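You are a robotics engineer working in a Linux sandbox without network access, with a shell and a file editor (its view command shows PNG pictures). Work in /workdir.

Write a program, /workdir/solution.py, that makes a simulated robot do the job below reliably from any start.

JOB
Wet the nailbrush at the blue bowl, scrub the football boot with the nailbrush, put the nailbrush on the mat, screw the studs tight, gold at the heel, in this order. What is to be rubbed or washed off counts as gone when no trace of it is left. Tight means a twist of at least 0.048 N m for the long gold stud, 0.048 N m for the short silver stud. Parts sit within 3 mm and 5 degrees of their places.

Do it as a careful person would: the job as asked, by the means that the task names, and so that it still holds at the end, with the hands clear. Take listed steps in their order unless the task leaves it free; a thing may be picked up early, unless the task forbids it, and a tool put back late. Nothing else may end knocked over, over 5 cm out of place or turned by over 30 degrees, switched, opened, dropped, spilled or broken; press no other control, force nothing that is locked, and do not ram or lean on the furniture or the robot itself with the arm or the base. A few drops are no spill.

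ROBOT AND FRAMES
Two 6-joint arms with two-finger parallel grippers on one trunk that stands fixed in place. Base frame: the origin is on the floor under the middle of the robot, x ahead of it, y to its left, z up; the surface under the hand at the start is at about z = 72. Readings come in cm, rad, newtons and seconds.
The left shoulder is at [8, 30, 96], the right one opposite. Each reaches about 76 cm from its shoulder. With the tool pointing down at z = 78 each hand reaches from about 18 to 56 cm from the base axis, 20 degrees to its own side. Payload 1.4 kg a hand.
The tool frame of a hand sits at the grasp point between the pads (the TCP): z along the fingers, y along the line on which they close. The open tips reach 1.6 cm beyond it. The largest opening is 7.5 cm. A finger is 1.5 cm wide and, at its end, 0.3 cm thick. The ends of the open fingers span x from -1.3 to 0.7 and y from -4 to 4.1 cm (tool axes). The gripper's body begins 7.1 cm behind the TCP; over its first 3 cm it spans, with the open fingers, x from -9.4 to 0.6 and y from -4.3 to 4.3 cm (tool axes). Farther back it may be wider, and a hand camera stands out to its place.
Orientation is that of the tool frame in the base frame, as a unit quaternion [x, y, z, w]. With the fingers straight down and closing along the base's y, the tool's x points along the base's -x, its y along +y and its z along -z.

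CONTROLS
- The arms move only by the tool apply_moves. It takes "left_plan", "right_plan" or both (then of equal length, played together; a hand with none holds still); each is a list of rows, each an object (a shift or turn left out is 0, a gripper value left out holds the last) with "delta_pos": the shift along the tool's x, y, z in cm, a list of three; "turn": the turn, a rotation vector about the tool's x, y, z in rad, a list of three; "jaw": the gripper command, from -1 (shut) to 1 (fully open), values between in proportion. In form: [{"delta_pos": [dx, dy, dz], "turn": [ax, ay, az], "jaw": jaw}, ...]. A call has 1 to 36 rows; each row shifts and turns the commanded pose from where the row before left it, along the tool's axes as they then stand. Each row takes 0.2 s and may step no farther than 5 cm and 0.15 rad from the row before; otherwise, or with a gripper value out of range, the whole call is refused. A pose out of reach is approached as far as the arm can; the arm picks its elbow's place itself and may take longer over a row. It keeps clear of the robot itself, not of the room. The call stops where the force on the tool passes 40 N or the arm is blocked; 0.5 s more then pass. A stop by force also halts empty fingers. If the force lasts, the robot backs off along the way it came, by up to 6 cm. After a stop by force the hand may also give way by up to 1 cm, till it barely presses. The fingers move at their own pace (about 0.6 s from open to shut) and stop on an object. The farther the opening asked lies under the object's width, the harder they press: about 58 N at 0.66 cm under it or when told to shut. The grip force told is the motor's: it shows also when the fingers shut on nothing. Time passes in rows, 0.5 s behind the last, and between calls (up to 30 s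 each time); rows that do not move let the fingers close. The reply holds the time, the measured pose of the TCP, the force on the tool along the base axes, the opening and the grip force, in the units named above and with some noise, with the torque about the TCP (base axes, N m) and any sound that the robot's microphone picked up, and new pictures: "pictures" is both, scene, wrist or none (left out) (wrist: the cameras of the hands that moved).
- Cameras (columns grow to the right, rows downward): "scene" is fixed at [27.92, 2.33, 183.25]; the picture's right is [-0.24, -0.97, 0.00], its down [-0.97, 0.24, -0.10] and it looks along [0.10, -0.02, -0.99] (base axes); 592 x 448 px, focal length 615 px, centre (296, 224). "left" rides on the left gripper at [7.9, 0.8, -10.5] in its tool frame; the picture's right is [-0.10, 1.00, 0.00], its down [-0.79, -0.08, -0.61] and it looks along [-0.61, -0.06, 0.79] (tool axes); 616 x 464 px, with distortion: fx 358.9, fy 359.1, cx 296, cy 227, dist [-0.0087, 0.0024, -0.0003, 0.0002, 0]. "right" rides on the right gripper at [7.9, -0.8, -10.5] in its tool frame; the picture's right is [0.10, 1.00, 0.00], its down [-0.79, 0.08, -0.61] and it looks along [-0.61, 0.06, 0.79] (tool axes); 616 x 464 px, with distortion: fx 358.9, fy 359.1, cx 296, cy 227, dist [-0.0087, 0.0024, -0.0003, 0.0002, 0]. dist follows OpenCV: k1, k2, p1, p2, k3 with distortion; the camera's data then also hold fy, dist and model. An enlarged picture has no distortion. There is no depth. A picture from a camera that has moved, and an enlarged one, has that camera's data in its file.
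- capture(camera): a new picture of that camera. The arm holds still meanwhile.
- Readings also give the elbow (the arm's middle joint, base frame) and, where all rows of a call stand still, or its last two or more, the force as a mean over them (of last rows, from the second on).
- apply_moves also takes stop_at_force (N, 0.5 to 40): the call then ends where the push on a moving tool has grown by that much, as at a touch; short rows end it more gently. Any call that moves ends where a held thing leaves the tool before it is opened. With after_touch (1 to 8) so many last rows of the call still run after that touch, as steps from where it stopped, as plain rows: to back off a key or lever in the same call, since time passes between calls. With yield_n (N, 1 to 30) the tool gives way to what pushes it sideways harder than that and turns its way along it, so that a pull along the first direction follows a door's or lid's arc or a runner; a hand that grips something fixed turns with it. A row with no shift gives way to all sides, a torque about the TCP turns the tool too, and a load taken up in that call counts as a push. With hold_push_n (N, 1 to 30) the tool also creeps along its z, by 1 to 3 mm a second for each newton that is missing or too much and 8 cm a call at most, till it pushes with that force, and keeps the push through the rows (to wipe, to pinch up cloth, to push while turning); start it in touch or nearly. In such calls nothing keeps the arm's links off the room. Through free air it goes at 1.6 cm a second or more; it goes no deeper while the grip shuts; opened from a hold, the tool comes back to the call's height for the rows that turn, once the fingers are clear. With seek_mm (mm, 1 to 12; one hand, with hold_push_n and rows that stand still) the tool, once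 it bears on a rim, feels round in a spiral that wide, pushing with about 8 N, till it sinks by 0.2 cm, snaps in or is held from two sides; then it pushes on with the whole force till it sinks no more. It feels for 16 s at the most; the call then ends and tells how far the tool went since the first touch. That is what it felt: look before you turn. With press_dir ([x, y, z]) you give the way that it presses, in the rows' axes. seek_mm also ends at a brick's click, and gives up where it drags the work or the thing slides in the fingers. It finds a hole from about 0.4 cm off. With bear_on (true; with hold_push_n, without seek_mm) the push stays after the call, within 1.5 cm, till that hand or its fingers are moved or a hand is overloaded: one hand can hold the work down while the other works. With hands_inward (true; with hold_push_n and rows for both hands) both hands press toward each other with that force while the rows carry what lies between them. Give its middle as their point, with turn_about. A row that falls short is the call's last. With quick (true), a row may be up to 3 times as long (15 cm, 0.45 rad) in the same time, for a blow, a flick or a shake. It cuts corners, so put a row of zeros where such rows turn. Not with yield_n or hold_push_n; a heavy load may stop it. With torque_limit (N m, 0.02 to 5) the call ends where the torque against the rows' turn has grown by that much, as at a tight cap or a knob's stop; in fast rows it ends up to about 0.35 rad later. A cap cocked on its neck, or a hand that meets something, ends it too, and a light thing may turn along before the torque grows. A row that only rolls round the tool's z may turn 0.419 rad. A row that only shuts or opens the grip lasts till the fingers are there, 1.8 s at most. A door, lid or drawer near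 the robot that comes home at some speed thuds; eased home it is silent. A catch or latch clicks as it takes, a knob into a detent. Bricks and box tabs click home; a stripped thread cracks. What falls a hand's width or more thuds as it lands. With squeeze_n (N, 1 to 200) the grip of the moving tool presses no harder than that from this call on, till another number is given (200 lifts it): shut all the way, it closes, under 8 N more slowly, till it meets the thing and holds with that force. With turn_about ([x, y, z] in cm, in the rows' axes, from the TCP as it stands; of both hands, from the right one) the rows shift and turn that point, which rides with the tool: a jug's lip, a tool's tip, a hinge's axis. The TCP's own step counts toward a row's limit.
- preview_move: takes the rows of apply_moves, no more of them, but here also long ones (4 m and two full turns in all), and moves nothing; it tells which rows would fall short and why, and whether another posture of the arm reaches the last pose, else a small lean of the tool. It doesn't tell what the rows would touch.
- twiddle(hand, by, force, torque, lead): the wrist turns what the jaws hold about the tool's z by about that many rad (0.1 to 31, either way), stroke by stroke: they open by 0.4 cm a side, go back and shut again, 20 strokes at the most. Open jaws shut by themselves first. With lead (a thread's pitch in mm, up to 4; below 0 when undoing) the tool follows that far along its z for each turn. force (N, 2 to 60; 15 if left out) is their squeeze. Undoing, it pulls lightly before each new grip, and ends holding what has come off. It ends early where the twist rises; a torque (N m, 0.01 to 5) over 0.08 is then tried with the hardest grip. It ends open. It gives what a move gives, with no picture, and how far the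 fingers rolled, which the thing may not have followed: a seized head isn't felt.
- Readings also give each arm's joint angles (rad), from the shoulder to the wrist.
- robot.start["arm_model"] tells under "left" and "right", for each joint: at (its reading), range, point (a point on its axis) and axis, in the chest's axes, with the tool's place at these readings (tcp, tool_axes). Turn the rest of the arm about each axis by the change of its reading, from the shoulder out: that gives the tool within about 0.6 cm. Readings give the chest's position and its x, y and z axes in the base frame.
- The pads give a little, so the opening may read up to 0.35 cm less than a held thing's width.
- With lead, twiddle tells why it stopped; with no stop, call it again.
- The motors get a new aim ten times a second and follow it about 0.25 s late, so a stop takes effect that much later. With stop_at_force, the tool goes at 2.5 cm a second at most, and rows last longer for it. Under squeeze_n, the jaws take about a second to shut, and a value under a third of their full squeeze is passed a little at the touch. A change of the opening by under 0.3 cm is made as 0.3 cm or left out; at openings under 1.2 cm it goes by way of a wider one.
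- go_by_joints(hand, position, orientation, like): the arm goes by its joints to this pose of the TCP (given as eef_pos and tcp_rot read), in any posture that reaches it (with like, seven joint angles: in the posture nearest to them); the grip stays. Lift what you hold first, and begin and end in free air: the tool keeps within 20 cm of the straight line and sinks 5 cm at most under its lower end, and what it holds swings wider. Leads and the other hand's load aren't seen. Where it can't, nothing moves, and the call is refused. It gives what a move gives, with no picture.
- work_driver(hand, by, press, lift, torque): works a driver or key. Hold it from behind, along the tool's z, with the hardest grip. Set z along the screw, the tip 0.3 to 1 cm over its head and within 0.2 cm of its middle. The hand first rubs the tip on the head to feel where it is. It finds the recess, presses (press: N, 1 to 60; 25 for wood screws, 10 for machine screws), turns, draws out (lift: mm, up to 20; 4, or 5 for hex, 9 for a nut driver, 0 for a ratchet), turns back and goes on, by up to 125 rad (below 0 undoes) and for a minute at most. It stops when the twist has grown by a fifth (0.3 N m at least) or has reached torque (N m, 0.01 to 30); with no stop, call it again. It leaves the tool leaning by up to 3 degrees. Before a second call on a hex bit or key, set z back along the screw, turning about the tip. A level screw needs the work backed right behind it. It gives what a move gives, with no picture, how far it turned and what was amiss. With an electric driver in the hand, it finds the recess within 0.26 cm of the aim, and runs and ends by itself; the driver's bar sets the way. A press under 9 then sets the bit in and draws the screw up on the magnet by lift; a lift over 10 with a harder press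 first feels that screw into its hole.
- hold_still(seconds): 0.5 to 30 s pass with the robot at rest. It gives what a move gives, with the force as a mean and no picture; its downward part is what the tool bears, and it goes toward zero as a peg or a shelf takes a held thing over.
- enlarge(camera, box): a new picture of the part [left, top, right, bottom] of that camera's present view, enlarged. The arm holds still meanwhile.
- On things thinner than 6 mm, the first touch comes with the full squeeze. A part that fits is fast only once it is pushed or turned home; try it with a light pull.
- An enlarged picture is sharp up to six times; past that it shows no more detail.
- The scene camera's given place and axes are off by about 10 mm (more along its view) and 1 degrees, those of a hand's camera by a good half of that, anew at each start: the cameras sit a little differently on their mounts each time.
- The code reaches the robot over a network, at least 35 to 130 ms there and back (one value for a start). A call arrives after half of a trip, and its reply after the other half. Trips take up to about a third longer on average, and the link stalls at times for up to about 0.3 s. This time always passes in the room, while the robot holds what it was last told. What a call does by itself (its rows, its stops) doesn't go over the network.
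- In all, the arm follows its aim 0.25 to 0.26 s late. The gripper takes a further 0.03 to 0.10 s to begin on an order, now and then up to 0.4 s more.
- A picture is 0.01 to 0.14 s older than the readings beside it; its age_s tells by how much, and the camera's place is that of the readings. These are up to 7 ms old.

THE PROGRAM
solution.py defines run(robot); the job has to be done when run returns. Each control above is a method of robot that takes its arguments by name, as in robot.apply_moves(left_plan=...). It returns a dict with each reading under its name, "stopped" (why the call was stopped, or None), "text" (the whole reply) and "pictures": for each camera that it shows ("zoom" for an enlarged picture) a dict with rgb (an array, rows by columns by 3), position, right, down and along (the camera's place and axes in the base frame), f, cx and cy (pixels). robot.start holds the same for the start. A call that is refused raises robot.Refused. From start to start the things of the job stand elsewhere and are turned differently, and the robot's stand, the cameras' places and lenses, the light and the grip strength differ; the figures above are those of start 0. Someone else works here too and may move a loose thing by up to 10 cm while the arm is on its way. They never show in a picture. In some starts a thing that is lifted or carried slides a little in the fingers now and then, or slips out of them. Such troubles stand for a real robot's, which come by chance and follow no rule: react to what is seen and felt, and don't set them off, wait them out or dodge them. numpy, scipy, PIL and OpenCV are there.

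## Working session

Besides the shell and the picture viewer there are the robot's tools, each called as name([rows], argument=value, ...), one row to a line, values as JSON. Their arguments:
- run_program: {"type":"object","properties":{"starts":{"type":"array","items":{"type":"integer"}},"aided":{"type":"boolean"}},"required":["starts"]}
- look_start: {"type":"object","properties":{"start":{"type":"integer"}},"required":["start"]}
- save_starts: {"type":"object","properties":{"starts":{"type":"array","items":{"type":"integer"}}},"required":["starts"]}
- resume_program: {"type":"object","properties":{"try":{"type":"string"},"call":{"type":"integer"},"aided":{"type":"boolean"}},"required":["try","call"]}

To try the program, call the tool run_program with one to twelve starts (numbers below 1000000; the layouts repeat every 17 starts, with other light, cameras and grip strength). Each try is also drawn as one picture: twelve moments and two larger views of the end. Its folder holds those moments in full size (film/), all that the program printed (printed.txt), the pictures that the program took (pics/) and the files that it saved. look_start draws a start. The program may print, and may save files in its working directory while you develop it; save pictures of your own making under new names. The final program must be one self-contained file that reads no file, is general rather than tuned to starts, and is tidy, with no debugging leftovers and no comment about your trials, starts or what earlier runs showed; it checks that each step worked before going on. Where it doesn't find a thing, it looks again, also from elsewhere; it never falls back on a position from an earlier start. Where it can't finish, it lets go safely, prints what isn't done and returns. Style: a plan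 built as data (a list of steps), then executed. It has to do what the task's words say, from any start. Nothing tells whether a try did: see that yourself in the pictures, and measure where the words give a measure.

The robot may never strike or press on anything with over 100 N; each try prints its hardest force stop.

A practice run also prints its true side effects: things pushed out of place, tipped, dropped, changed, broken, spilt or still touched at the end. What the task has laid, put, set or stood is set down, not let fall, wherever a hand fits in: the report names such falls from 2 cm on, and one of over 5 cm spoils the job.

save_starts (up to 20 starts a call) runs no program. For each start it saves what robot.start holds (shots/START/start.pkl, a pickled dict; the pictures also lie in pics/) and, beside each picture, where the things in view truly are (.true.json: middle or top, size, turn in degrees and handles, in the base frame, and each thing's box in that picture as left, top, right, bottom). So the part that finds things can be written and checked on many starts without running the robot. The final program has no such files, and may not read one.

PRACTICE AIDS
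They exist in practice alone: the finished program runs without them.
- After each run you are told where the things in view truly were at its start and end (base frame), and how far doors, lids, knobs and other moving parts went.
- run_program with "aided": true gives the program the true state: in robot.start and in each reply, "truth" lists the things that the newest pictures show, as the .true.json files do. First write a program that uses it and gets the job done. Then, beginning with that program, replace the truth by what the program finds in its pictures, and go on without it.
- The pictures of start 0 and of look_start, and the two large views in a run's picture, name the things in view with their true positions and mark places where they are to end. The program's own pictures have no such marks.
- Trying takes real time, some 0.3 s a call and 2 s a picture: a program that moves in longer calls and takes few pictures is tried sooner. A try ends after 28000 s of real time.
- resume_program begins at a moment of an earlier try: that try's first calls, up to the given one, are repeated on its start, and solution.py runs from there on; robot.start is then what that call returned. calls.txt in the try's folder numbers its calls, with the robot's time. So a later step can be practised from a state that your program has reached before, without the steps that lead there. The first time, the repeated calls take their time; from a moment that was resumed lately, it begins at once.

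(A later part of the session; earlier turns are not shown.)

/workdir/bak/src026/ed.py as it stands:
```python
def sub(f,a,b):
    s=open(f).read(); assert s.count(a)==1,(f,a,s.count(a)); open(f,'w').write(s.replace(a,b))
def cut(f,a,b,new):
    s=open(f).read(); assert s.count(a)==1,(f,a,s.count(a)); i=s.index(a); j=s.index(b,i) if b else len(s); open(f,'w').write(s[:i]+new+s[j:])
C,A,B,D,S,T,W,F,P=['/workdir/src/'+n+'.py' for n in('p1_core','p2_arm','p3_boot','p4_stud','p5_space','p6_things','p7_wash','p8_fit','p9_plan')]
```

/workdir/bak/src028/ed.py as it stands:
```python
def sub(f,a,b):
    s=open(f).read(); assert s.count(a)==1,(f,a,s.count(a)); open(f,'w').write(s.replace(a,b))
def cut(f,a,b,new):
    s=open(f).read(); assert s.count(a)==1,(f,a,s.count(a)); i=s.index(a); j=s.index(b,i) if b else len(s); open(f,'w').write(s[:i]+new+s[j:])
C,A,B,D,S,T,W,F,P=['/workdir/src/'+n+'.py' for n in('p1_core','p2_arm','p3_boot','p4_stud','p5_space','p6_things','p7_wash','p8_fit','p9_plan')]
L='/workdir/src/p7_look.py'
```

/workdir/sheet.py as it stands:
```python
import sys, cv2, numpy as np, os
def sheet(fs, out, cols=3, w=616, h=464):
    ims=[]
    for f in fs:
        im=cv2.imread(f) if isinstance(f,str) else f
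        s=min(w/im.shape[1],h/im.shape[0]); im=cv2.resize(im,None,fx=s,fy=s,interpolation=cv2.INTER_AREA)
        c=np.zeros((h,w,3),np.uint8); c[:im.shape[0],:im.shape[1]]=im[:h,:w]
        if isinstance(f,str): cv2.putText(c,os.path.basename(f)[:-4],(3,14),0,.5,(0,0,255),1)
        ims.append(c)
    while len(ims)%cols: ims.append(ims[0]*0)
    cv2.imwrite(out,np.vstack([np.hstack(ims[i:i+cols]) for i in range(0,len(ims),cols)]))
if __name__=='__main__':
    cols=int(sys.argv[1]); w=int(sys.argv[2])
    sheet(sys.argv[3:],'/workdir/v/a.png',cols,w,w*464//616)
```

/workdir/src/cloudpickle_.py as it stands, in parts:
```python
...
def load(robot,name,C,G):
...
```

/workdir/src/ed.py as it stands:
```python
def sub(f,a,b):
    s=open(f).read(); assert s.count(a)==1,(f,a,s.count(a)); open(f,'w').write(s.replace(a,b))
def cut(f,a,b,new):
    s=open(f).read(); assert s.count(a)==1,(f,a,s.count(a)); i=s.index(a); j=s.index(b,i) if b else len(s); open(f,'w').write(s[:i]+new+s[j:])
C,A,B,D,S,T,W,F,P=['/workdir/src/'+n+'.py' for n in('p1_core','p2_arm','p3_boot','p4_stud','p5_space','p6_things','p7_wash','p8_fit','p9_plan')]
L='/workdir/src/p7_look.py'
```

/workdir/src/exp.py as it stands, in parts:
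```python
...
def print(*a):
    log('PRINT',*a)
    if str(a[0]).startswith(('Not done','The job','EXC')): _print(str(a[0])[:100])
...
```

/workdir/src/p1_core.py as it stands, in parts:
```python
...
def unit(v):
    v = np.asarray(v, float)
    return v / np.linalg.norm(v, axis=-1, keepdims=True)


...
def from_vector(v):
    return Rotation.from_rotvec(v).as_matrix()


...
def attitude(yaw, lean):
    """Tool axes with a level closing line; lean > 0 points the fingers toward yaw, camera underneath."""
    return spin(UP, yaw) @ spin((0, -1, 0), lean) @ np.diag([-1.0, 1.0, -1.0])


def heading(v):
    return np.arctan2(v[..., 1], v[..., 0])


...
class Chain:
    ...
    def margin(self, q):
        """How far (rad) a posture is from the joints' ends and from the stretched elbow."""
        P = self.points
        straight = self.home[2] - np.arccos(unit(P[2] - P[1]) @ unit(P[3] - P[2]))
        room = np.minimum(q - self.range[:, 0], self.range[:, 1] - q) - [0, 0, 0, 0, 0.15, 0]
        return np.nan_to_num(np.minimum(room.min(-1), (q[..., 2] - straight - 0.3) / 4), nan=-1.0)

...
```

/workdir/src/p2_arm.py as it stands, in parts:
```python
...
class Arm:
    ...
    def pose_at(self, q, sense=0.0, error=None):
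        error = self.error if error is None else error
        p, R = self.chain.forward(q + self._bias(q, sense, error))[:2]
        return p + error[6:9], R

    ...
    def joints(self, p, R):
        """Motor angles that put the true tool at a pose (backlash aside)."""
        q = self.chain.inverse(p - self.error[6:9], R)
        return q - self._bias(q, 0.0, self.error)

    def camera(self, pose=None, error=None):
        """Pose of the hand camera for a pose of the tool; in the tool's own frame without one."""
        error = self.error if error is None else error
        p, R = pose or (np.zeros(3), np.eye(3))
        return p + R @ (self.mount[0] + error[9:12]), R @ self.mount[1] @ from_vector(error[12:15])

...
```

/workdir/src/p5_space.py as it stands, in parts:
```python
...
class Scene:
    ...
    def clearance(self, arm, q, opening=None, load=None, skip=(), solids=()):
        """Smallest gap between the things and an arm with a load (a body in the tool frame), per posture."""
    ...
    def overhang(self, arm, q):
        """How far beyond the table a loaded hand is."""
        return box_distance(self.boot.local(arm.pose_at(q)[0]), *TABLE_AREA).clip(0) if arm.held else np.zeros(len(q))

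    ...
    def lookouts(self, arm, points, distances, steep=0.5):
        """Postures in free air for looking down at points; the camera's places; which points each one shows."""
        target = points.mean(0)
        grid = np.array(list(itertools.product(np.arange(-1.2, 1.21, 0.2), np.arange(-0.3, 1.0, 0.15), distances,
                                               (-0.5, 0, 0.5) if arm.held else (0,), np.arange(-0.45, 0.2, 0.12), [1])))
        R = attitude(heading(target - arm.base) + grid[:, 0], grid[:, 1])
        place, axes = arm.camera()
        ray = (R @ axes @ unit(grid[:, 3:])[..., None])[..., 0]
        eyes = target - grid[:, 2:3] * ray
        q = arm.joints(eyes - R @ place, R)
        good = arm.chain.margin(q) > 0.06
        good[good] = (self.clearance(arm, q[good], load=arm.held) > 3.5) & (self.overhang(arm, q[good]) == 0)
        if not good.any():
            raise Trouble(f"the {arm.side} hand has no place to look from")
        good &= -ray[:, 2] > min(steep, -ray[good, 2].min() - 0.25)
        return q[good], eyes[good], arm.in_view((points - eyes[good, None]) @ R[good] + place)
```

```bash
cd /workdir; python3 - <<'E'
exec(open('src/ed.py').read())
cut(S,"        target = points.mean(0)\n        grid","        if not good.any():",'''        target, (place, axes) = points.mean(0), arm.camera()
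        for rolls in ((0,), (0, -0.7, 0.7, -1.4, 1.4)):
            grid = np.array(list(itertools.product(np.arange(-1.2, 1.21, 0.2), np.arange(-0.3, 1.0, 0.15), distances, rolls,
                                                   (-0.5, 0, 0.5) if arm.held else (0,), np.arange(-0.45, 0.2, 0.12), [1])))
            R = attitude(heading(target - arm.base) + grid[:, 0], grid[:, 1])
            ray = (R @ axes @ unit(grid[:, 4:])[..., None])[..., 0]
            R = from_vector(ray * grid[:, 3:4]) @ R
            eyes = target - grid[:, 2:3] * ray
            q = arm.joints(eyes - R @ place, R)
            good = arm.chain.margin(q) > 0.06
            good[good] = (self.clearance(arm, q[good], load=arm.held) > 3.5) & (self.overhang(arm, q[good]) == 0)
            if arm.held or (-ray[good, 2] > steep + 0.05).sum() > 30:
                break
''')
E
cat > /tmp/t2.py <<'E'
exec(open('/workdir/src/off.py').read()); import cloudpickle_ as cp
for s in (104,105,107,108,109,111,112,113,114,115,116,118):
    J=cp.load(None,f'/workdir/runs/028_start{s}/state02.pkl',Worker,globals()); boot=J.scene.boot
    for arm in (J.right,J.left):
        t=time.time();q,eyes,shown=J.scene.lookouts(arm,boot.sockets,(22,27,33,40)); k=shown.sum(1)==shown.sum(1).max()
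        el=np.degrees(np.arcsin(unit(eyes[k]-boot.p)[:,2])); print(s,arm.side,k.sum(),np.percentile(el,[0,25,50,75,100]),'%.1f'%(time.time()-t),'tilt of closing line %.0f'%np.degrees(np.arcsin(abs(arm.pose_at(q)[1][:,2,1]).max())))
E
python3 /tmp/t2.py; grep -v '^    !' runs/028_start105/log.txt | sed -n '/calibrate the left hand for/,$p' | grep -v 'shut\|turned\|   see\|FROZEN' | cut -c1-200 | head -70
```

```text
104 right 112 [31.16 31.63 36.81 39.98 48.7 ] 0.3 tilt of closing line 59
104 left 96 [29.53 33.4  36.28 42.03 45.16] 0.1 tilt of closing line 0
105 right 81 [24.66 27.22 29.33 33.36 39.74] 0.1 tilt of closing line 0
105 left 126 [32.21 36.11 39.04 45.1  59.43] 0.2 tilt of closing line 0
107 right 82 [24.68 27.24 29.39 33.27 39.76] 0.1 tilt of closing line 0
107 left 123 [31.87 35.83 38.82 44.83 59.07] 0.2 tilt of closing line 0
108 right 69 [22.61 27.01 27.39 29.6  38.04] 0.1 tilt of closing line 0
108 left 151 [30.78 33.65 37.67 43.36 52.02] 0.2 tilt of closing line 0
109 right 330 [31.01 33.02 37.86 44.   61.01] 0.5 tilt of closing line 59
109 left 147 [31.24 36.1  41.03 47.35 62.23] 0.2 tilt of closing line 0
111 right 183 [31.04 32.28 37.81 40.23 54.71] 0.4 tilt of closing line 59
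111 left 133 [27.59 30.03 33.75 38.69 45.5 ] 0.1 tilt of closing line 0
112 right 286 [31.12 33.12 38.07 44.33 61.14] 0.5 tilt of closing line 59
112 left 115 [26.79 28.31 31.55 36.03 44.61] 0.1 tilt of closing line 0
113 right 121 [27.1  29.11 30.98 35.9  44.5 ] 0.1 tilt of closing line 0
113 left 161 [31.76 35.81 38.77 44.91 55.84] 0.2 tilt of closing line 0
114 right 246 [31.04 32.98 37.86 44.09 57.18] 0.4 tilt of closing line 59
114 left 119 [32.13 36.13 38.83 44.78 53.75] 0.1 tilt of closing line 0
115 right 151 [31.07 32.86 37.79 41.42 52.73] 0.4 tilt of closing line 59
115 left 95 [29.81 33.67 36.62 42.26 47.59] 0.1 tilt of closing line 0
116 right 292 [31.03 33.01 37.89 44.08 60.83] 0.6 tilt of closing line 59
116 left 101 [32.15 36.19 38.64 44.6  50.77] 0.1 tilt of closing line 0
118 right 294 [31.02 33.03 37.86 44.07 60.81] 0.5 tilt of closing line 59
118 left 144 [31.49 35.58 39.33 45.07 55.73] 0.2 tilt of closing line 0
DONE calibrate the left hand for the studs t 276.7 cpu 22
off [-0.25  0.55 -0.  ]
t277 #149 survey
   exa 29 g 0.31 mid [39.95  8.98 73.91] t4 y36 in [-7.43 -7.56 15.17] lean -16 | old stud [40.5, 8.6, 74.1] y-23.0 t0
   exa 30 g 0.32 mid [33.33 24.72 73.71] t109 y-76 in [-3.48  8.98 16.67] lean -128 | old stud [33.5, 24.5, 73.8] y-76.0 t109
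   exa 31 s 0.31 mid [34.84 30.9  73.96] t1 y8 in [-5.71 14.87 15.75] lean -17 | ver stud [35.3, 30.7, 73.9] y-113.0 t0
   exa 32 s 0.35 mid [34.96  2.45 74.  ] t40 y-132 in [ -1.77 -13.28  16.8 ] lean -57 | ver stud [35.4, 2.2, 73.8] y48.0 t41
   exa 33 s 0.36 mid [39.02 19.57 73.97] t37 y-5 in [-8.05  3.05 14.96] lean 19 | ver stud [39.5, 19.3, 73.9] y62.0 t37
   exa 34 s 0.18 mid [47.21  0.42 74.22] t2 y10 in [-24.55  -4.96  18.17] lean 7 | ver stud [48.4, -1.2, 73.9] y-46.0 t0
   exa 35 s 0.20 mid [37.77  0.58 73.74] t87 y176 in [-8.64  6.2   9.76] lean 68 | ver stud [35.4, 2.2, 73.8] y48.0 t41
   exa 36 g 0.17 mid [46.67 25.08 86.1 ] t105 y-82 in [ 2.31 -1.2   9.35] lean -117 | ver stud [39.5, 19.3, 73.9] y62.0 t37
   exa 37 s 0.14 mid [51.9  28.48 87.04] t121 y63 in [4.33 4.63 8.07] lean 129 | ver stud [39.5, 19.3, 73.9] y62.0 t37
   exa 38 s 0.10 mid [52.04 24.22 86.55] t135 y-108 in [0.26 3.84 9.18] lean -129 | ver stud [39.5, 19.3, 73.9] y62.0 t37
   exa 39 s 0.16 mid [23.64 10.84 74.33] t41 y-38 in [ -4.75 -26.74  22.39] lean 41 | ver stud [35.4, 2.2, 73.8] y48.0 t41
   exa 40 s 0.19 mid [54.24  6.59 87.95] t118 y104 in [-17.44   2.18  10.43] lean 126 | ver stud [48.4, -1.2, 73.9] y-46.0 t0
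   exa 41 s 0.31 mid [48.41 -1.   73.79] t0 y14 in [ -9.67 -21.18  14.08] lean 9 | ver stud [48.4, -1.2, 73.9] y-46.0 t0
   exa 42 s 0.23 mid [36.21  0.63 73.02] t127 y-0 in [ -0.09 -13.43  13.5 ] lean -123 | ver stud [35.4, 2.2, 73.8] y48.0 t41
   take? s [-14.86  16.4  -12.57] t1 0.75 3.1 in [ 0.22 -0.    1.32] lean 41 yaw -52
   take? s [-14.83 -12.05 -12.62] t40 2.86 3.1 in [ 0.22 -0.    1.32] lean 35 yaw -169
   take? s [-10.71   5.06 -12.57] t37 6.27 3.1 in [0.22 0.   1.32] lean 62 yaw -3
   take? s [ -1.39 -15.54 -12.57] t0 2.41 3.1 in [-0.15  0.    1.35] lean 50 yaw 44
t313 #178 take_stud 3.1
   exa 43 s 0.34 mid [35.28 31.14 73.61] t0 y7 in [1.67 0.57 3.39] lean 39 | ver stud [35.3, 30.7, 73.9] y-113.0 t0
    taken t337 at [35.19 31.35 73.6 ] yaw -49.6 open 1.61 grip 33.9 F [-0.85 -0.9   0.84] M [0.0, 0.04, 0.04]  
t339 #197 start_thread 4
   seat 48 0.42 [52.4   5.76 86.77] [ 0.12 -0.25  0.37]
   seat 50 0.32 [52.45  5.82 86.74] [ 0.17 -0.18  0.34]
    first turn 33 -89 t355 at [52.39  5.75 87.42] yaw -87.8 open 1.61 grip 34.1 F [-8.2  0.9 -1.1] M [0.13, 0.02, 0.05]  
    pulled t357 at [52.38  5.77 87.46] yaw -88.5 open 1.59 grip 33.8 F [-8.9  0.  -8.6] M [-0.14, -0.1, 0.01]  
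    pulled t358 at [52.36  5.78 87.51] yaw -88.9 open 1.59 grip 33.4 F [ -8.2   1.1 -10.3] M [-0.23, -0.13, 0.02]  
t362 #213 run_down 4
TROUBLE Stopped('stopped in row 12 (left hand): the held thing left the tool; the commanded pose is now the measured one') ['screw_in:390', 'run_down:377', 'turn:339', 'follow:208', 'send:189']
PRINT screw a silver stud tight in the far toe socket: stopped in row 12 (left hand): the held thing left the tool; the commanded pose is now the measured one
t639 #324 run_down 4
DONE screw a silver stud tight in the far toe socket t 655.8 cpu 42
   take? s [-14.83 -12.05 -12.62] t40 2.86 3.1 in [ 0.22 -0.    1.32] lean 35 yaw -169
   take? s [-10.71   5.06 -12.57] t37 6.27 3.1 in [0.22 0.   1.32] lean 62 yaw -3
   take? s [ -1.39 -15.54 -12.57] t0 2.41 3.1 in [-0.15  0.    1.35] lean 50 yaw 44
t656 #336 take_stud 3.1
TROUBLE Trouble('there is no free way for the left arm') ['screw_in:386', 'fetch:231', 'take_stud:163', 'travel:167', 'route:159']
PRINT screw a silver stud tight in the near toe socket: there is no free way for the left arm
   take? s [-14.83 -12.05 -12.62] t40 2.86 3.1 in [ 0.22 -0.    1.32] lean 35 yaw -169
   take? s [-10.71   5.06 -12.57] t37 6.27 3.1 in [0.22 0.   1.32] lean 62 yaw -3
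   take? s [ -1.39 -15.54 -12.57] t0 3.01 3.1 in [-0.15  0.    1.35] lean 50 yaw 44
t657 #337 take_stud 3.1
   exa 65 s 0.39 mid [35.31  2.12 73.94] t40 y-132 in [0.26 0.53 3.97] lean 35 | ver stud [35.4, 2.2, 73.8] y48.0 t41
    taken t696 at [35.42  1.95 74.15] yaw -167.6 open 1.82 grip 30.4 F [-1.4   0.97  0.49] M [-0.01, -0.01, 0.03]  
t698 #377 start_thread 5
   seat 74 0.43 [46.95  5.82 86.61] [ 0.14 -0.17  0.21]
   seat 76 0.35 [47.05  5.8  86.64] [ 0.24 -0.19  0.24]
   seat 78 0.34 [46.96  5.72 86.61] [ 0.15 -0.27  0.21]
   seat 80 0.33 [46.98  5.7  86.62] [ 0.17 -0.29  0.22]
    first turn 30 -92 t725 at [46.91  6.09 87.52] yaw -91.0 open 1.82 grip 30.7 F [-7.   1.6  0.9] M [0.09, 0.16, 0.04]  
    pulled t727 at [46.93  6.1  87.68] yaw -91.5 open 1.82 grip 30.4 F [-5.7 -0.6 -9.8] M [-0.08, -0.04, 0.04]  
    pulled t728 at [46.92  6.11 87.7 ] yaw -91.6 open 1.82 grip 30.6 F [-5.5 -0.6 -9.5] M [-0.02, -0.06, 0.03]  
t732 #403 run_down 5
DONE screw a silver stud tight in the near toe socket t 1007.9 cpu 52
   take? s [-10.71   5.06 -12.57] t37 6.27 3.1 in [0.22 0.   1.32] lean 62 yaw -3
   take? s [ -1.39 -15.54 -12.57] t0 3.01 3.1 in [-0.15  0.    1.35] lean 50 yaw 44
t1008 #510 take_stud 3.1
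   exa 91 s 0.42 mid [48.16 -1.15 74.23] t0 y14 in [1.28 0.07 2.59] lean 49 | ver stud [48.4, -1.2, 73.9] y-46.0 t0
    taken t1042 at [48.25 -1.1  73.98] yaw 45.8 open 1.87 grip 30.9 F [-3.33  5.02  0.57] M [-0.03, -0.05, 0.05]  
t1044 #545 start_thread 2
TROUBLE Trouble('there is no free way for the left arm') ['screw_in:388', 'start_thread:247', 'travel:167', 'route:159']
PRINT screw a silver stud tight in the far middle socket: there is no free way for the left arm
t1046 #548 start_thread 2
TROUBLE Trouble('there is no free way for the left arm') ['screw_in:388', 'start_thread:247', 'travel:167', 'route:159']
PRINT screw a silver stud tight in the far middle socket: there is no free way for the left arm
t1049 #551 start_thread 2
TROUBLE Trouble('there is no free way for the left arm') ['screw_in:388', 'start_thread:247', 'travel:167', 'route:159']
```

```bash
cd /workdir; cat runs/028_start105/log.txt | sed -n '/t1008 #510/,$p' | grep -v 'FROZEN\|PRINT' | cut -c1-210 | awk '!s[substr($0,1,60)]++' | head -60
```

```text
t1008 #510 take_stud 3.1
   exa 91 s 0.42 mid [48.16 -1.15 74.23] t0 y14 in [1.28 0.07 2.59] lean 49 | ver stud [48.4, -1.2, 73.9] y-46.0 t0
   see 92 s 0.45 mid [48.34 -1.03 74.21] t1 y14 in [-0.23 -0.19  1.41] lean 52 | ver stud [48.4, -1.2, 73.9] y-46.0 t0
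   see 93 s 0.44 mid [48.26 -0.98 74.22] t1 y13 in [-0.12 -0.07  1.38] lean 52 | ver stud [48.4, -1.2, 73.9] y-46.0 t0
   see 94 s 0.44 mid [48.33 -1.1  74.25] t1 y13 in [-0.27 -0.06  1.49] lean 51 | ver stud [48.4, -1.2, 73.9] y-46.0 t0
   see 95 s 0.48 mid [48.29 -0.99 74.2 ] t1 y14 in [-0.07 -0.18  1.17] lean 52 | ver stud [48.4, -1.2, 73.9] y-46.0 t0
   see 96 s 0.45 mid [48.31 -0.95 74.26] t1 y14 in [-0.12  0.01  1.26] lean 52 | ver stud [48.4, -1.2, 73.9] y-46.0 t0
    taken t1042 at [48.25 -1.1  73.98] yaw 45.8 open 1.87 grip 30.9 F [-3.33  5.02  0.57] M [-0.03, -0.05, 0.05]  
   see 97 s 0.45 mid [48.52 -1.21 77.35] t7 y13 in [-0.14 -0.    1.29] lean 52 | ver stud [48.6, -1.4, 76.9] y-47.0 t6
t1044 #545 start_thread 2
TROUBLE Trouble('there is no free way for the left arm') ['screw_in:388', 'start_thread:247', 'travel:167', 'route:159']
   see 98 s 0.45 mid [48.79 -1.34 80.92] t7 y13 in [-0.16 -0.01  1.31] lean 52 | ver stud [48.8, -1.7, 80.6] y-47.0 t7
t1046 #548 start_thread 2
   see 99 s 0.43 mid [49.09 -1.65 84.79] t8 y13 in [-0.16 -0.01  1.31] lean 52 | ver stud [49.1, -2.0, 84.4] y-47.0 t8
t1049 #551 start_thread 2
   see 100 s 0.42 mid [49.09 -1.65 84.79] t8 y13 in [-0.16 -0.01  1.31] lean 51 | ver stud [49.1, -2.0, 84.4] y-47.0 t8
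t1049 #552 start_thread 2
   see 101 s 0.43 mid [49.09 -1.65 84.79] t8 y13 in [-0.16 -0.01  1.32] lean 51 | ver stud [49.1, -2.0, 84.4] y-47.0 t7
t1049 #553 start_thread 2
   see 102 s 0.42 mid [49.09 -1.65 84.79] t8 y13 in [-0.16 -0.01  1.32] lean 51 | ver stud [49.1, -2.0, 84.4] y-47.0 t7
t1049 #554 start_thread 2
FAILED screw a silver stud tight in the far middle socket t 1049.1 cpu 57
   see 103 s 0.42 mid [49.09 -1.65 84.79] t8 y13 in [-0.16 -0.01  1.32] lean 51 | ver stud [49.1, -2.0, 84.4] y-47.0 t7
t1049 #555 start_thread 3
   see 104 s 0.43 mid [49.1  -1.65 84.79] t8 y13 in [-0.16 -0.01  1.32] lean 51 | ver stud [49.1, -2.0, 84.4] y-47.0 t7
t1049 #556 start_thread 3
   see 105 s 0.43 mid [49.1  -1.65 84.79] t8 y13 in [-0.16 -0.01  1.32] lean 51 | ver stud [49.1, -2.0, 84.4] y-47.0 t7
t1049 #557 start_thread 3
   see 106 s 0.42 mid [49.1  -1.65 84.79] t8 y13 in [-0.16 -0.01  1.32] lean 51 | ver stud [49.1, -2.0, 84.4] y-47.0 t7
t1049 #558 start_thread 3
   see 107 s 0.42 mid [49.1  -1.65 84.79] t8 y13 in [-0.17 -0.01  1.32] lean 52 | ver stud [49.1, -2.0, 84.4] y-47.0 t7
t1049 #559 start_thread 3
   see 108 s 0.43 mid [49.1  -1.65 84.79] t8 y13 in [-0.16 -0.01  1.32] lean 52 | ver stud [49.1, -2.0, 84.4] y-47.0 t7
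t1049 #560 start_thread 3
FAILED screw a silver stud tight in the near middle socket t 1049.1 cpu 60
   see 109 s 0.43 mid [49.1  -1.65 84.79] t8 y13 in [-0.17 -0.01  1.32] lean 52 | ver stud [49.1, -2.0, 84.4] y-47.0 t7
   lay [ -8.5   18.   -12.58] t0
t1049 #561 lay_stud
   see 110 s 0.42 mid [49.11 -1.65 84.78] t7 y13 in [-0.17 -0.01  1.33] lean 52 | ver stud [49.1, -2.0, 84.4] y-48.0 t6
   lay [ -8.5   18.   -12.57] t0
t1049 #562 lay_stud
   see 111 s 0.42 mid [49.11 -1.65 84.78] t7 y12 in [-0.17 -0.01  1.33] lean 52 | ver stud [49.0, -2.0, 84.3] y-48.0 t6
t1049 #563 lay_stud
   see 112 s 0.42 mid [49.1  -1.64 84.78] t6 y13 in [-0.16 -0.01  1.33] lean 52 | ver stud [49.0, -2.0, 84.3] y-48.0 t6
t1049 #564 lay_stud
   see 113 s 0.42 mid [49.1  -1.65 84.78] t6 y13 in [-0.16 -0.01  1.33] lean 52 | ver stud [49.0, -2.0, 84.3] y-48.0 t5
t1049 #565 lay_stud
   see 114 s 0.42 mid [49.1  -1.65 84.78] t6 y13 in [-0.16 -0.01  1.33] lean 52 | ver stud [49.0, -2.0, 84.3] y-48.0 t5
t1049 #566 lay_stud
FAILED screw a gold stud tight in the far heel socket t 1049.1 cpu 97
   see 115 s 0.42 mid [49.1  -1.65 84.78] t6 y12 in [-0.16 -0.01  1.33] lean 52 | ver stud [49.0, -2.0, 84.3] y-48.0 t5
t1049 #567 lay_stud
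   see 116 s 0.43 mid [49.1  -1.64 84.78] t6 y12 in [-0.16 -0.01  1.33] lean 52 | ver stud [49.0, -2.0, 84.3] y-48.0 t5
t1049 #568 lay_stud
   see 117 s 0.43 mid [49.1  -1.64 84.78] t6 y12 in [-0.16 -0.01  1.33] lean 52 | ver stud [49.0, -2.0, 84.3] y-48.0 t5
t1049 #569 lay_stud
   see 118 s 0.43 mid [49.1  -1.64 84.78] t6 y12 in [-0.16 -0.01  1.33] lean 52 | ver stud [49.0, -2.0, 84.3] y-48.0 t5
t1049 #570 lay_stud
   see 119 s 0.43 mid [49.1  -1.64 84.78] t6 y12 in [-0.16 -0.01  1.33] lean 52 | ver stud [49.0, -2.0, 84.3] y-48.0 t5
t1049 #571 lay_stud
```

```bash
cd /workdir; grep -v '^    !' runs/028_start111/log.txt | sed -n '/calibrate the left hand for/,$p' | grep -v 'shut\|turned\|   see\|FROZEN\|PRINT\|   exa\|take?\|pulled' | cut -c1-200 | head -90
```

```text
DONE calibrate the left hand for the studs t 274.5 cpu 20
off [ 0.57  1.5  -0.  ]
t274 #152 survey
t278 #162 take_stud 3.1
    taken t302 at [52.84 10.13 73.93] yaw -10.5 open 1.57 grip 44.8 F [-0.41  0.34  0.65] M [0.0, -0.01, 0.05]  
t303 #179 start_thread 4
   seat 41 0.38 [63.26  6.87 86.68] [ 0.01 -0.14  0.28]
   seat 43 0.32 [63.52  7.02 86.59] [0.26 0.01 0.19]
   seat 45 0.35 [63.29  7.11 86.62] [0.04 0.1  0.22]
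   seat 47 0.24 [64.45  7.58 86.34] [ 1.2   0.58 -0.06]
   seat 49 0.38 [63.44  6.94 86.53] [ 0.19 -0.07  0.13]
   seat 51 0.33 [63.47  6.86 86.54] [ 0.22 -0.15  0.14]
    first turn 26 -67 t343 at [63.27  6.86 87.51] yaw -66.5 open 1.57 grip 44.9 F [-10.4   1.5   0.9] M [0.1, 0.04, 0.06]  
t350 #223 run_down 4
DONE screw a silver stud tight in the far toe socket t 690.9 cpu 36
t691 #396 take_stud 3.1
    taken t712 at [43.45  2.28 73.93] yaw -23.9 open 1.60 grip 39.0 F [ 1.12 -0.74  0.4 ] M [0.09, 0.04, 0.01]  
t713 #416 start_thread 5
   seat 70 0.39 [57.83  6.76 86.62] [ 0.05 -0.12  0.22]
   seat 72 0.36 [57.76  6.72 86.61] [-0.02 -0.16  0.21]
   seat 74 0.32 [57.79  6.79 86.59] [ 0.01 -0.1   0.19]
   seat 76 0.36 [57.82  6.72 86.54] [ 0.03 -0.17  0.14]
   seat 78 0.37 [57.82  6.76 86.55] [ 0.04 -0.13  0.15]
    first turn 36 -86 t740 at [57.88  6.64 87.41] yaw -85.1 open 1.57 grip 39.4 F [-10.    0.9  -0.4] M [0.1, 0.25, 0.06]  
t748 #447 run_down 5
DONE screw a silver stud tight in the near toe socket t 1066.3 cpu 49
t1066 #589 take_stud 3.1
    taken t1086 at [42.68 32.05 73.73] yaw -15.9 open 1.57 grip 44.3 F [-1.22 -0.19  1.14] M [-0.02, 0.0, 0.03]  
t1087 #607 start_thread 2
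   seat 103 0.38 [64.02 12.59 86.65] [ 0.07 -0.1   0.25]
   seat 105 0.34 [63.65 12.44 86.62] [-0.3  -0.25  0.22]
   seat 107 0.28 [63.91 12.5  86.55] [-0.04 -0.19  0.15]
   seat 109 0.35 [63.83 12.41 86.53] [-0.12 -0.29  0.13]
   seat 111 0.35 [63.89 12.45 86.65] [-0.06 -0.24  0.25]
    first turn 34 -68 t1117 at [64.59 12.65 87.46] yaw -67.0 open 1.57 grip 44.6 F [-10.1  -1.1  -1.2] M [0.03, -0.01, 0.07]  
TROUBLE Stopped('stopped in row 13 (left hand): the held thing left the tool; the commanded pose is now the measured one') ['screw_in:388', 'start_thread:262', 'follow:208', 'send:189']
TROUBLE Trouble('the stud left the hand') ['screw_in:386', 'fetch:217', 'feel_stud:148']
t1127 #641 survey
t1150 #665 take_stud 3.1
    taken t1175 at [45.53 15.46 73.76] yaw 7.2 open 1.82 grip 37.2 F [-0.81 -0.07  0.54] M [-0.01, 0.01, 0.05]  
   lay [-16.   -18.   -12.63] t40
t1176 #684 lay_stud
t1190 #691 take_stud 3.1
    taken t1224 at [44.89 -2.87 73.75] yaw -128.1 open 1.82 grip 36.3 F [ 4.65 -3.35  0.2 ] M [0.01, 0.04, 0.0]  
t1225 #724 start_thread 2
   seat 139 0.34 [63.91 12.5  86.7 ] [-0.03 -0.2   0.3 ]
   seat 141 0.31 [64.02 12.62 86.59] [ 0.07 -0.07  0.19]
   seat 143 0.34 [63.59 12.32 86.68] [-0.36 -0.37  0.28]
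   seat 145 0.33 [63.87 12.49 86.61] [-0.08 -0.21  0.21]
   seat 147 0.22 [63.87 12.47 86.63] [-0.08 -0.22  0.23]
   seat 149 0.27 [63.81 12.84 86.9 ] [-0.14  0.14  0.5 ]
    first turn 34 -68 t1266 at [64.96 11.92 88.84] yaw -68.0 open 1.82 grip 36.3 F [-9.4 -1.4  0.5] M [0.01, -0.07, 0.05]  
   seat 152 0.00 [64.05 12.27 86.39] [ 0.1  -0.43 -0.01]
   seat 154 0.00 [64.06 12.28 86.38] [ 0.11 -0.42 -0.02]
   seat 156 0.00 [64.06 12.28 86.38] [ 0.11 -0.41 -0.02]
   seat 158 0.00 [64.06 12.28 86.38] [ 0.11 -0.41 -0.02]
   seat 160 0.00 [64.06 12.29 86.38] [ 0.11 -0.41 -0.02]
    first turn 34 -68 t1305 at [64.8  11.63 88.9 ] yaw -68.4 open 1.82 grip 36.9 F [-9.1 -0.4  0.2] M [-0.01, -0.01, 0.07]  
t1312 #804 run_down 2
TROUBLE Trouble('the stud does not stand in its socket') ['screw_in:390', 'run_down:368']
t1320 #809 survey
t1345 #831 run_down 2
DONE screw a silver stud tight in the far middle socket t 1698.0 cpu 91
TROUBLE Trouble('no silver stud can be taken') ['screw_in:386', 'fetch:230']
t1698 #1004 survey
TROUBLE Trouble('no silver stud can be taken') ['screw_in:386', 'fetch:230']
t1722 #1026 survey
TROUBLE Trouble('no silver stud can be taken') ['screw_in:386', 'fetch:230']
t1749 #1047 survey
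TROUBLE Trouble('no silver stud can be taken') ['screw_in:386', 'fetch:230']
t1774 #1068 survey
TROUBLE Trouble('no silver stud can be taken') ['screw_in:386', 'fetch:230']
t1800 #1090 survey
TROUBLE Trouble('no silver stud can be taken') ['screw_in:386', 'fetch:230']
FAILED screw a silver stud tight in the near middle socket t 1826.8 cpu 135
t1827 #1113 survey
t1853 #1135 take_stud 3.1
    taken t1883 at [43.8  20.32 73.65] yaw -8.3 open 1.60 grip 36.4 F [-0.91 -0.02 -0.06] M [-0.04, -0.03, 0.0]  
t1884 #1159 start_thread 0
   seat 258 0.41 [62.66 25.12 86.61] [0.29 0.01 0.21]
   seat 260 0.39 [62.8  25.31 86.54] [0.43 0.2  0.14]
   seat 262 0.39 [62.73 25.31 86.52] [0.37 0.19 0.12]
    first turn 55 -65 t1906 at [62.71 25.1  87.31] yaw -64.5 open 1.60 grip 36.1 F [-10.8  -2.8  -0.4] M [0.02, 0.01, 0.1]  
t1912 #1181 run_down 0
DONE screw a gold stud tight in the far heel socket t 2202.7 cpu 155
t2203 #1310 take_stud 3.1
    taken t2226 at [41.62 12.81 72.88] yaw -6.2 open 1.60 grip 35.8 F [-0.26  0.35  0.23] M [-0.01, -0.03, 0.0]  
t2228 #1333 start_thread 1
   seat 283 0.46 [58.62 25.05 86.54] [0.34 0.02 0.14]
   seat 285 0.39 [58.7  25.15 86.54] [0.42 0.12 0.14]
```

```bash
cd /workdir; cat runs/028_start111/log.txt | sed -n '/t1087 #607/,/t1127 #641/p;/t1225 #724/,/t1345 #831/p' | grep -v 'FROZEN\|PRINT' | cut -c1-200
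```

```text
t1087 #607 start_thread 2
   see 102 s 0.46 mid [60.54 10.06 91.31] t1 y94 in [ 0.28 -0.01  1.31] lean 51 | ver stud [59.8, 8.6, 91.2] y152.0 t0
   seat 103 0.38 [64.02 12.59 86.65] [ 0.07 -0.1   0.25]
   see 104 s 0.48 mid [64.06 13.26 87.43] t1 y94 in [ 0.27 -0.01  1.32] lean 51 | ver stud [63.4, 11.7, 87.4] y153.0 t1
   seat 105 0.34 [63.65 12.44 86.62] [-0.3  -0.25  0.22]
   see 106 s 0.46 mid [63.79 12.61 87.41] t2 y94 in [ 0.27 -0.01  1.32] lean 50 | ver stud [63.1, 11.1, 87.4] y153.0 t2
   seat 107 0.28 [63.91 12.5  86.55] [-0.04 -0.19  0.15]
   see 108 s 0.48 mid [63.84 12.5  87.64] t1 y93 in [ 0.27 -0.01  1.32] lean 50 | ver stud [63.2, 11.1, 87.7] y152.0 t2
   seat 109 0.35 [63.83 12.41 86.53] [-0.12 -0.29  0.13]
   see 110 s 0.45 mid [64.14 12.59 87.98] t1 y92 in [ 0.27 -0.01  1.32] lean 50 | ver stud [63.4, 11.1, 87.9] y151.0 t1
   seat 111 0.35 [63.89 12.45 86.65] [-0.06 -0.24  0.25]
    first turn 34 -68 t1117 at [64.59 12.65 87.46] yaw -67.0 open 1.57 grip 44.6 F [-10.1  -1.1  -1.2] M [0.03, -0.01, 0.07]  
    pulled t1119 at [64.55 12.59 87.99] yaw -67.7 open 1.57 grip 44.4 F [-10.7   0.6  -1.4] M [0.02, -0.05, 0.03]  
    pulled t1120 at [64.55 12.61 88.67] yaw -67.6 open 1.57 grip 44.5 F [-10.5   0.5  -1.8] M [0.01, -0.05, 0.01]  
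   see 112 s 0.42 mid [64.53 12.64 88.61] t1 y-8 in [ 0.29 -0.01  1.33] lean 52 | ver stud [63.9, 11.2, 88.5] y51.0 t1
    ! 639 apply_moves stopped in row 13 (left hand): the held thing left the tool; the commanded pose is now the measured one stopped in row 13 (left hand): the held thing left the tool; the commanded
TROUBLE Stopped('stopped in row 13 (left hand): the held thing left the tool; the commanded pose is now the measured one') ['screw_in:388', 'start_thread:262', 'follow:208', 'send:189']
TROUBLE Trouble('the stud left the hand') ['screw_in:386', 'fetch:217', 'feel_stud:148']
t1127 #641 survey
t1225 #724 start_thread 2
   see 138 s 0.44 mid [60.53 10.72 90.8 ] t1 y65 in [ 0.15 -0.    1.29] lean 51 | ver stud [59.9, 9.3, 90.7] y-57.0 t1
   seat 139 0.34 [63.91 12.5  86.7 ] [-0.03 -0.2   0.3 ]
   see 140 s 0.44 mid [63.01 11.7  88.31] t2 y63 in [ 0.14 -0.    1.29] lean 50 | ver stud [62.3, 10.1, 88.3] y-59.0 t2
   seat 141 0.31 [64.02 12.62 86.59] [ 0.07 -0.07  0.19]
   see 142 s 0.45 mid [63.1  11.53 88.29] t4 y64 in [ 0.13 -0.01  1.3 ] lean 50 | ver stud [62.4, 10.0, 88.2] y-57.0 t4
   seat 143 0.34 [63.59 12.32 86.68] [-0.36 -0.37  0.28]
   see 144 s 0.45 mid [63.14 11.5  88.28] t2 y64 in [ 0.13 -0.01  1.31] lean 50 | ver stud [62.4, 9.9, 88.2] y-57.0 t3
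   seat 145 0.33 [63.87 12.49 86.61] [-0.08 -0.21  0.21]
   see 146 s 0.47 mid [64.08 11.1  88.41] t4 y65 in [ 0.13 -0.    1.3 ] lean 50 | ver stud [63.3, 9.6, 88.3] y-57.0 t4
   seat 147 0.22 [63.87 12.47 86.63] [-0.08 -0.22  0.23]
   see 148 s 0.46 mid [64.14 11.08 88.33] t6 y66 in [ 0.13 -0.01  1.31] lean 50 | ver stud [63.3, 9.5, 88.2] y-56.0 t6
   seat 149 0.27 [63.81 12.84 86.9 ] [-0.14  0.14  0.5 ]
    first turn 34 -68 t1266 at [64.96 11.92 88.84] yaw -68.0 open 1.82 grip 36.3 F [-9.4 -1.4  0.5] M [0.01, -0.07, 0.05]  
    pulled t1268 at [65.03 11.87 89.37] yaw -68.5 open 1.82 grip 37.2 F [-10.5  -0.3  -1.2] M [-0.05, -0.06, -0.03]  
    pulled t1270 at [65.12 11.89 89.92] yaw -68.4 open 1.82 grip 36.7 F [-10.    1.2  -1.2] M [0.01, -0.1, -0.07]  
   see 150 s 0.47 mid [65.12 11.85 89.99] t4 y-39 in [ 0.15 -0.01  1.31] lean 51 | ver stud [64.4, 10.4, 89.9] y-160.0 t4
   see 151 s 0.50 mid [64.63 12.02 89.25] t3 y65 in [ 0.15 -0.    1.29] lean 50 | ver stud [63.9, 10.5, 89.1] y-57.0 t3
   seat 152 0.00 [64.05 12.27 86.39] [ 0.1  -0.43 -0.01]
   see 153 s 0.47 mid [64.65 12.02 89.12] t4 y65 in [ 0.15 -0.    1.29] lean 50 | ver stud [63.9, 10.5, 89.0] y-57.0 t4
   seat 154 0.00 [64.06 12.28 86.38] [ 0.11 -0.42 -0.02]
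   see 155 s 0.47 mid [64.7  12.01 89.13] t5 y65 in [ 0.15 -0.    1.3 ] lean 50 | ver stud [63.9, 10.5, 89.0] y-57.0 t4
   seat 156 0.00 [64.06 12.28 86.38] [ 0.11 -0.41 -0.02]
   see 157 s 0.47 mid [64.69 12.02 89.12] t5 y65 in [ 0.15 -0.    1.3 ] lean 50 | ver stud [63.9, 10.5, 89.0] y-57.0 t5
   seat 158 0.00 [64.06 12.28 86.38] [ 0.11 -0.41 -0.02]
   see 159 s 0.43 mid [64.7  12.01 89.11] t5 y64 in [ 0.15 -0.03  1.31] lean 50 | ver stud [63.9, 10.5, 89.0] y-56.0 t5
   seat 160 0.00 [64.06 12.29 86.38] [ 0.11 -0.41 -0.02]
    first turn 34 -68 t1305 at [64.8  11.63 88.9 ] yaw -68.4 open 1.82 grip 36.9 F [-9.1 -0.4  0.2] M [-0.01, -0.01, 0.07]  
    pulled t1307 at [64.97 11.65 88.95] yaw -68.7 open 1.82 grip 36.4 F [ 5.  -0.6  1.9] M [-0.02, 0.04, -0.03]  
    pulled t1308 at [65.   11.66 89.33] yaw -68.7 open 1.82 grip 36.8 F [-9.6 -0.9 -1. ] M [-0.07, -0.07, 0.01]  
   see 161 s 0.47 mid [65.   11.62 89.38] t3 y-39 in [ 0.16 -0.01  1.31] lean 51 | ver stud [64.3, 10.2, 89.3] y-160.0 t3
    ! 803 apply_moves None heard: thud
t1312 #804 run_down 2
   see 162 s 0.22 mid [65.05 11.48 89.33] t13 y-48 in [2.07 0.06 2.95] lean 65 | ver stud [63.5, 11.2, 87.4] y135.0 t0
   see 163 s 0.23 mid [64.62 11.48 89.19] t3 y-63 in [ 2.35 -1.01  3.07] lean 50 | ver stud [63.5, 11.2, 87.4] y135.0 t0
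TROUBLE Trouble('the stud does not stand in its socket') ['screw_in:390', 'run_down:368']
t1320 #809 survey
   exa 164 g 0.38 mid [43.37 20.34 73.78] t0 y49 in [-5.62  4.56 16.  ] lean -9 | old stud [43.1, 19.2, 74.1] y49.0 t0
   exa 165 g 0.42 mid [41.39 12.96 72.64] t10 y-4 in [-2.   -2.06 17.65] lean -18 | old stud [40.9, 11.9, 73.2] y-125.0 t0
   exa 166 s 0.17 mid [59.26 28.08 87.09] t36 y-158 in [-22.23  -2.38  15.32] lean -9 | ver stud [63.5, 11.2, 87.4] y135.0 t0
   exa 167 s 0.17 mid [55.32 23.71 87.41] t33 y-128 in [-17.06  -2.33  12.5 ] lean -7 | ver stud [63.5, 11.2, 87.4] y135.0 t0
   exa 168 s 0.15 mid [60.68 24.44 87.23] t35 y-23 in [-20.68  -5.86  14.44] lean 30 | ver stud [63.5, 11.2, 87.4] y135.0 t0
   exa 169 s 0.23 mid [ 42.34 -14.23  74.26] t36 y77 in [  0.06 -19.18  16.36] lean 37 | old stud [40.9, 11.9, 73.2] y-125.0 t0
   exa 170 s 0.13 mid [57.52 26.69 87.38] t46 y-164 in [-1.48  2.38  6.1 ] lean -2 | ver stud [63.5, 11.2, 87.4] y135.0 t0
   exa 171 s 0.15 mid [55.11 20.98 87.34] t117 y-48 in [-5.15 -2.47  7.3 ] lean -118 | ver stud [63.5, 11.2, 87.4] y135.0 t0
   exa 172 s 0.29 mid [67.2  28.81 88.4 ] t93 y66 in [-4.45 11.88  5.88] lean 110 | ver stud [63.5, 11.2, 87.4] y135.0 t0
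   exa 173 s 0.35 mid [64.17 12.47 87.25] t0 y16 in [-16.42   1.41  10.85] lean 17 | ver stud [63.5, 11.2, 87.4] y135.0 t0
   exa 174 s 0.23 mid [55.67 17.16 87.24] t126 y6 in [-8.58 -3.8   8.48] lean -122 | ver stud [63.5, 11.2, 87.4] y135.0 t0
t1345 #831 run_down 2
```

```bash
cd /workdir; sed -n '724,765p' runs/028_start111/calls.txt | cut -c1-220 | head -50; grep FROZEN runs/028_start111/log.txt
```

```text
724 1225.2 s enlarge
725 1231.7 s apply_moves
726 1232.5 s go_by_joints
727 1233.2 s apply_moves
728 1233.2 s enlarge
729 1233.5 s enlarge
730 1234.8 s apply_moves
731 1236.0 s apply_moves
732 1236.7 s apply_moves
733 1236.7 s enlarge
734 1238.1 s apply_moves
735 1239.0 s apply_moves
736 1240.0 s apply_moves
737 1240.9 s apply_moves
738 1241.6 s apply_moves
739 1241.7 s enlarge
740 1243.0 s apply_moves
741 1243.9 s apply_moves
742 1244.9 s apply_moves
743 1245.9 s apply_moves
744 1246.7 s apply_moves
745 1246.7 s enlarge
746 1248.1 s apply_moves
747 1249.0 s apply_moves
748 1250.0 s apply_moves
749 1251.0 s apply_moves
750 1251.7 s apply_moves
751 1251.7 s enlarge
752 1253.1 s apply_moves
753 1254.0 s apply_moves
754 1255.0 s apply_moves
755 1256.0 s apply_moves
756 1256.7 s apply_moves
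757 1256.8 s enlarge
758 1258.1 s apply_moves
759 1259.0 s apply_moves
760 1260.0 s apply_moves
761 1261.1 s apply_moves
762 1266.5 s apply_moves
763 1268.0 s apply_moves
764 1269.6 s apply_moves
765 1269.6 s enlarge
FROZEN state01.pkl at call 5
FROZEN state02.pkl at call 20
FROZEN state03.pkl at call 36
FROZEN state04.pkl at call 64
FROZEN state05.pkl at call 118
FROZEN state06.pkl at call 133
FROZEN state07.pkl at call 152
FROZEN state08.pkl at call 396
FROZEN state09.pkl at call 589
FROZEN state10.pkl at call 1004
FROZEN state11.pkl at call 1113
FROZEN state12.pkl at call 1310
FROZEN state13.pkl at call 1492
FROZEN state14.pkl at call 1578
FROZEN state15.pkl at call 1579
FROZEN state16.pkl at call 1586
FROZEN state17.pkl at call 1587
```

```bash
cd /workdir; ls runs/028_start111/pics | awk -F_ '$1>=724 && $1<=804' | grep png | tr '\n' ' '; ls runs/028_start111/ runs/028_start111/film | grep -v fit | tr '\n' ' '; python3 sheet.py 4 400 runs/028_start111/fit{104,106,110,112,140,142,146,148,150,151,159,161}.jpg
```

```text
726_zoom.png 732_zoom.png 736_zoom.png 740_zoom.png 742_zoom.png 753_zoom.png 758_zoom.png 763_zoom.png 768_zoom.png 772_zoom.png 777_zoom.png 781_zoom.png 785_zoom.png 786_zoom.png 790_zoom.png 796_zoom.png 802_zoom.png runs/028_start111/: calls.txt film film.png log.txt pics printed.txt solution.py state01.pkl state02.pkl state03.pkl state04.pkl state05.pkl state06.pkl state07.pkl state08.pkl state09.pkl state10.pkl state11.pkl state12.pkl state13.pkl state14.pkl state15.pkl state16.pkl state17.pkl  runs/028_start111/film: 00_0s.png 01_52s.png 02_138s.png 03_237s.png 04_367s.png 05_703s.png 06_871s.png 07_1198s.png 08_1478s.png 09_1817s.png 10_2485s.png 11_2703s.png 
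```

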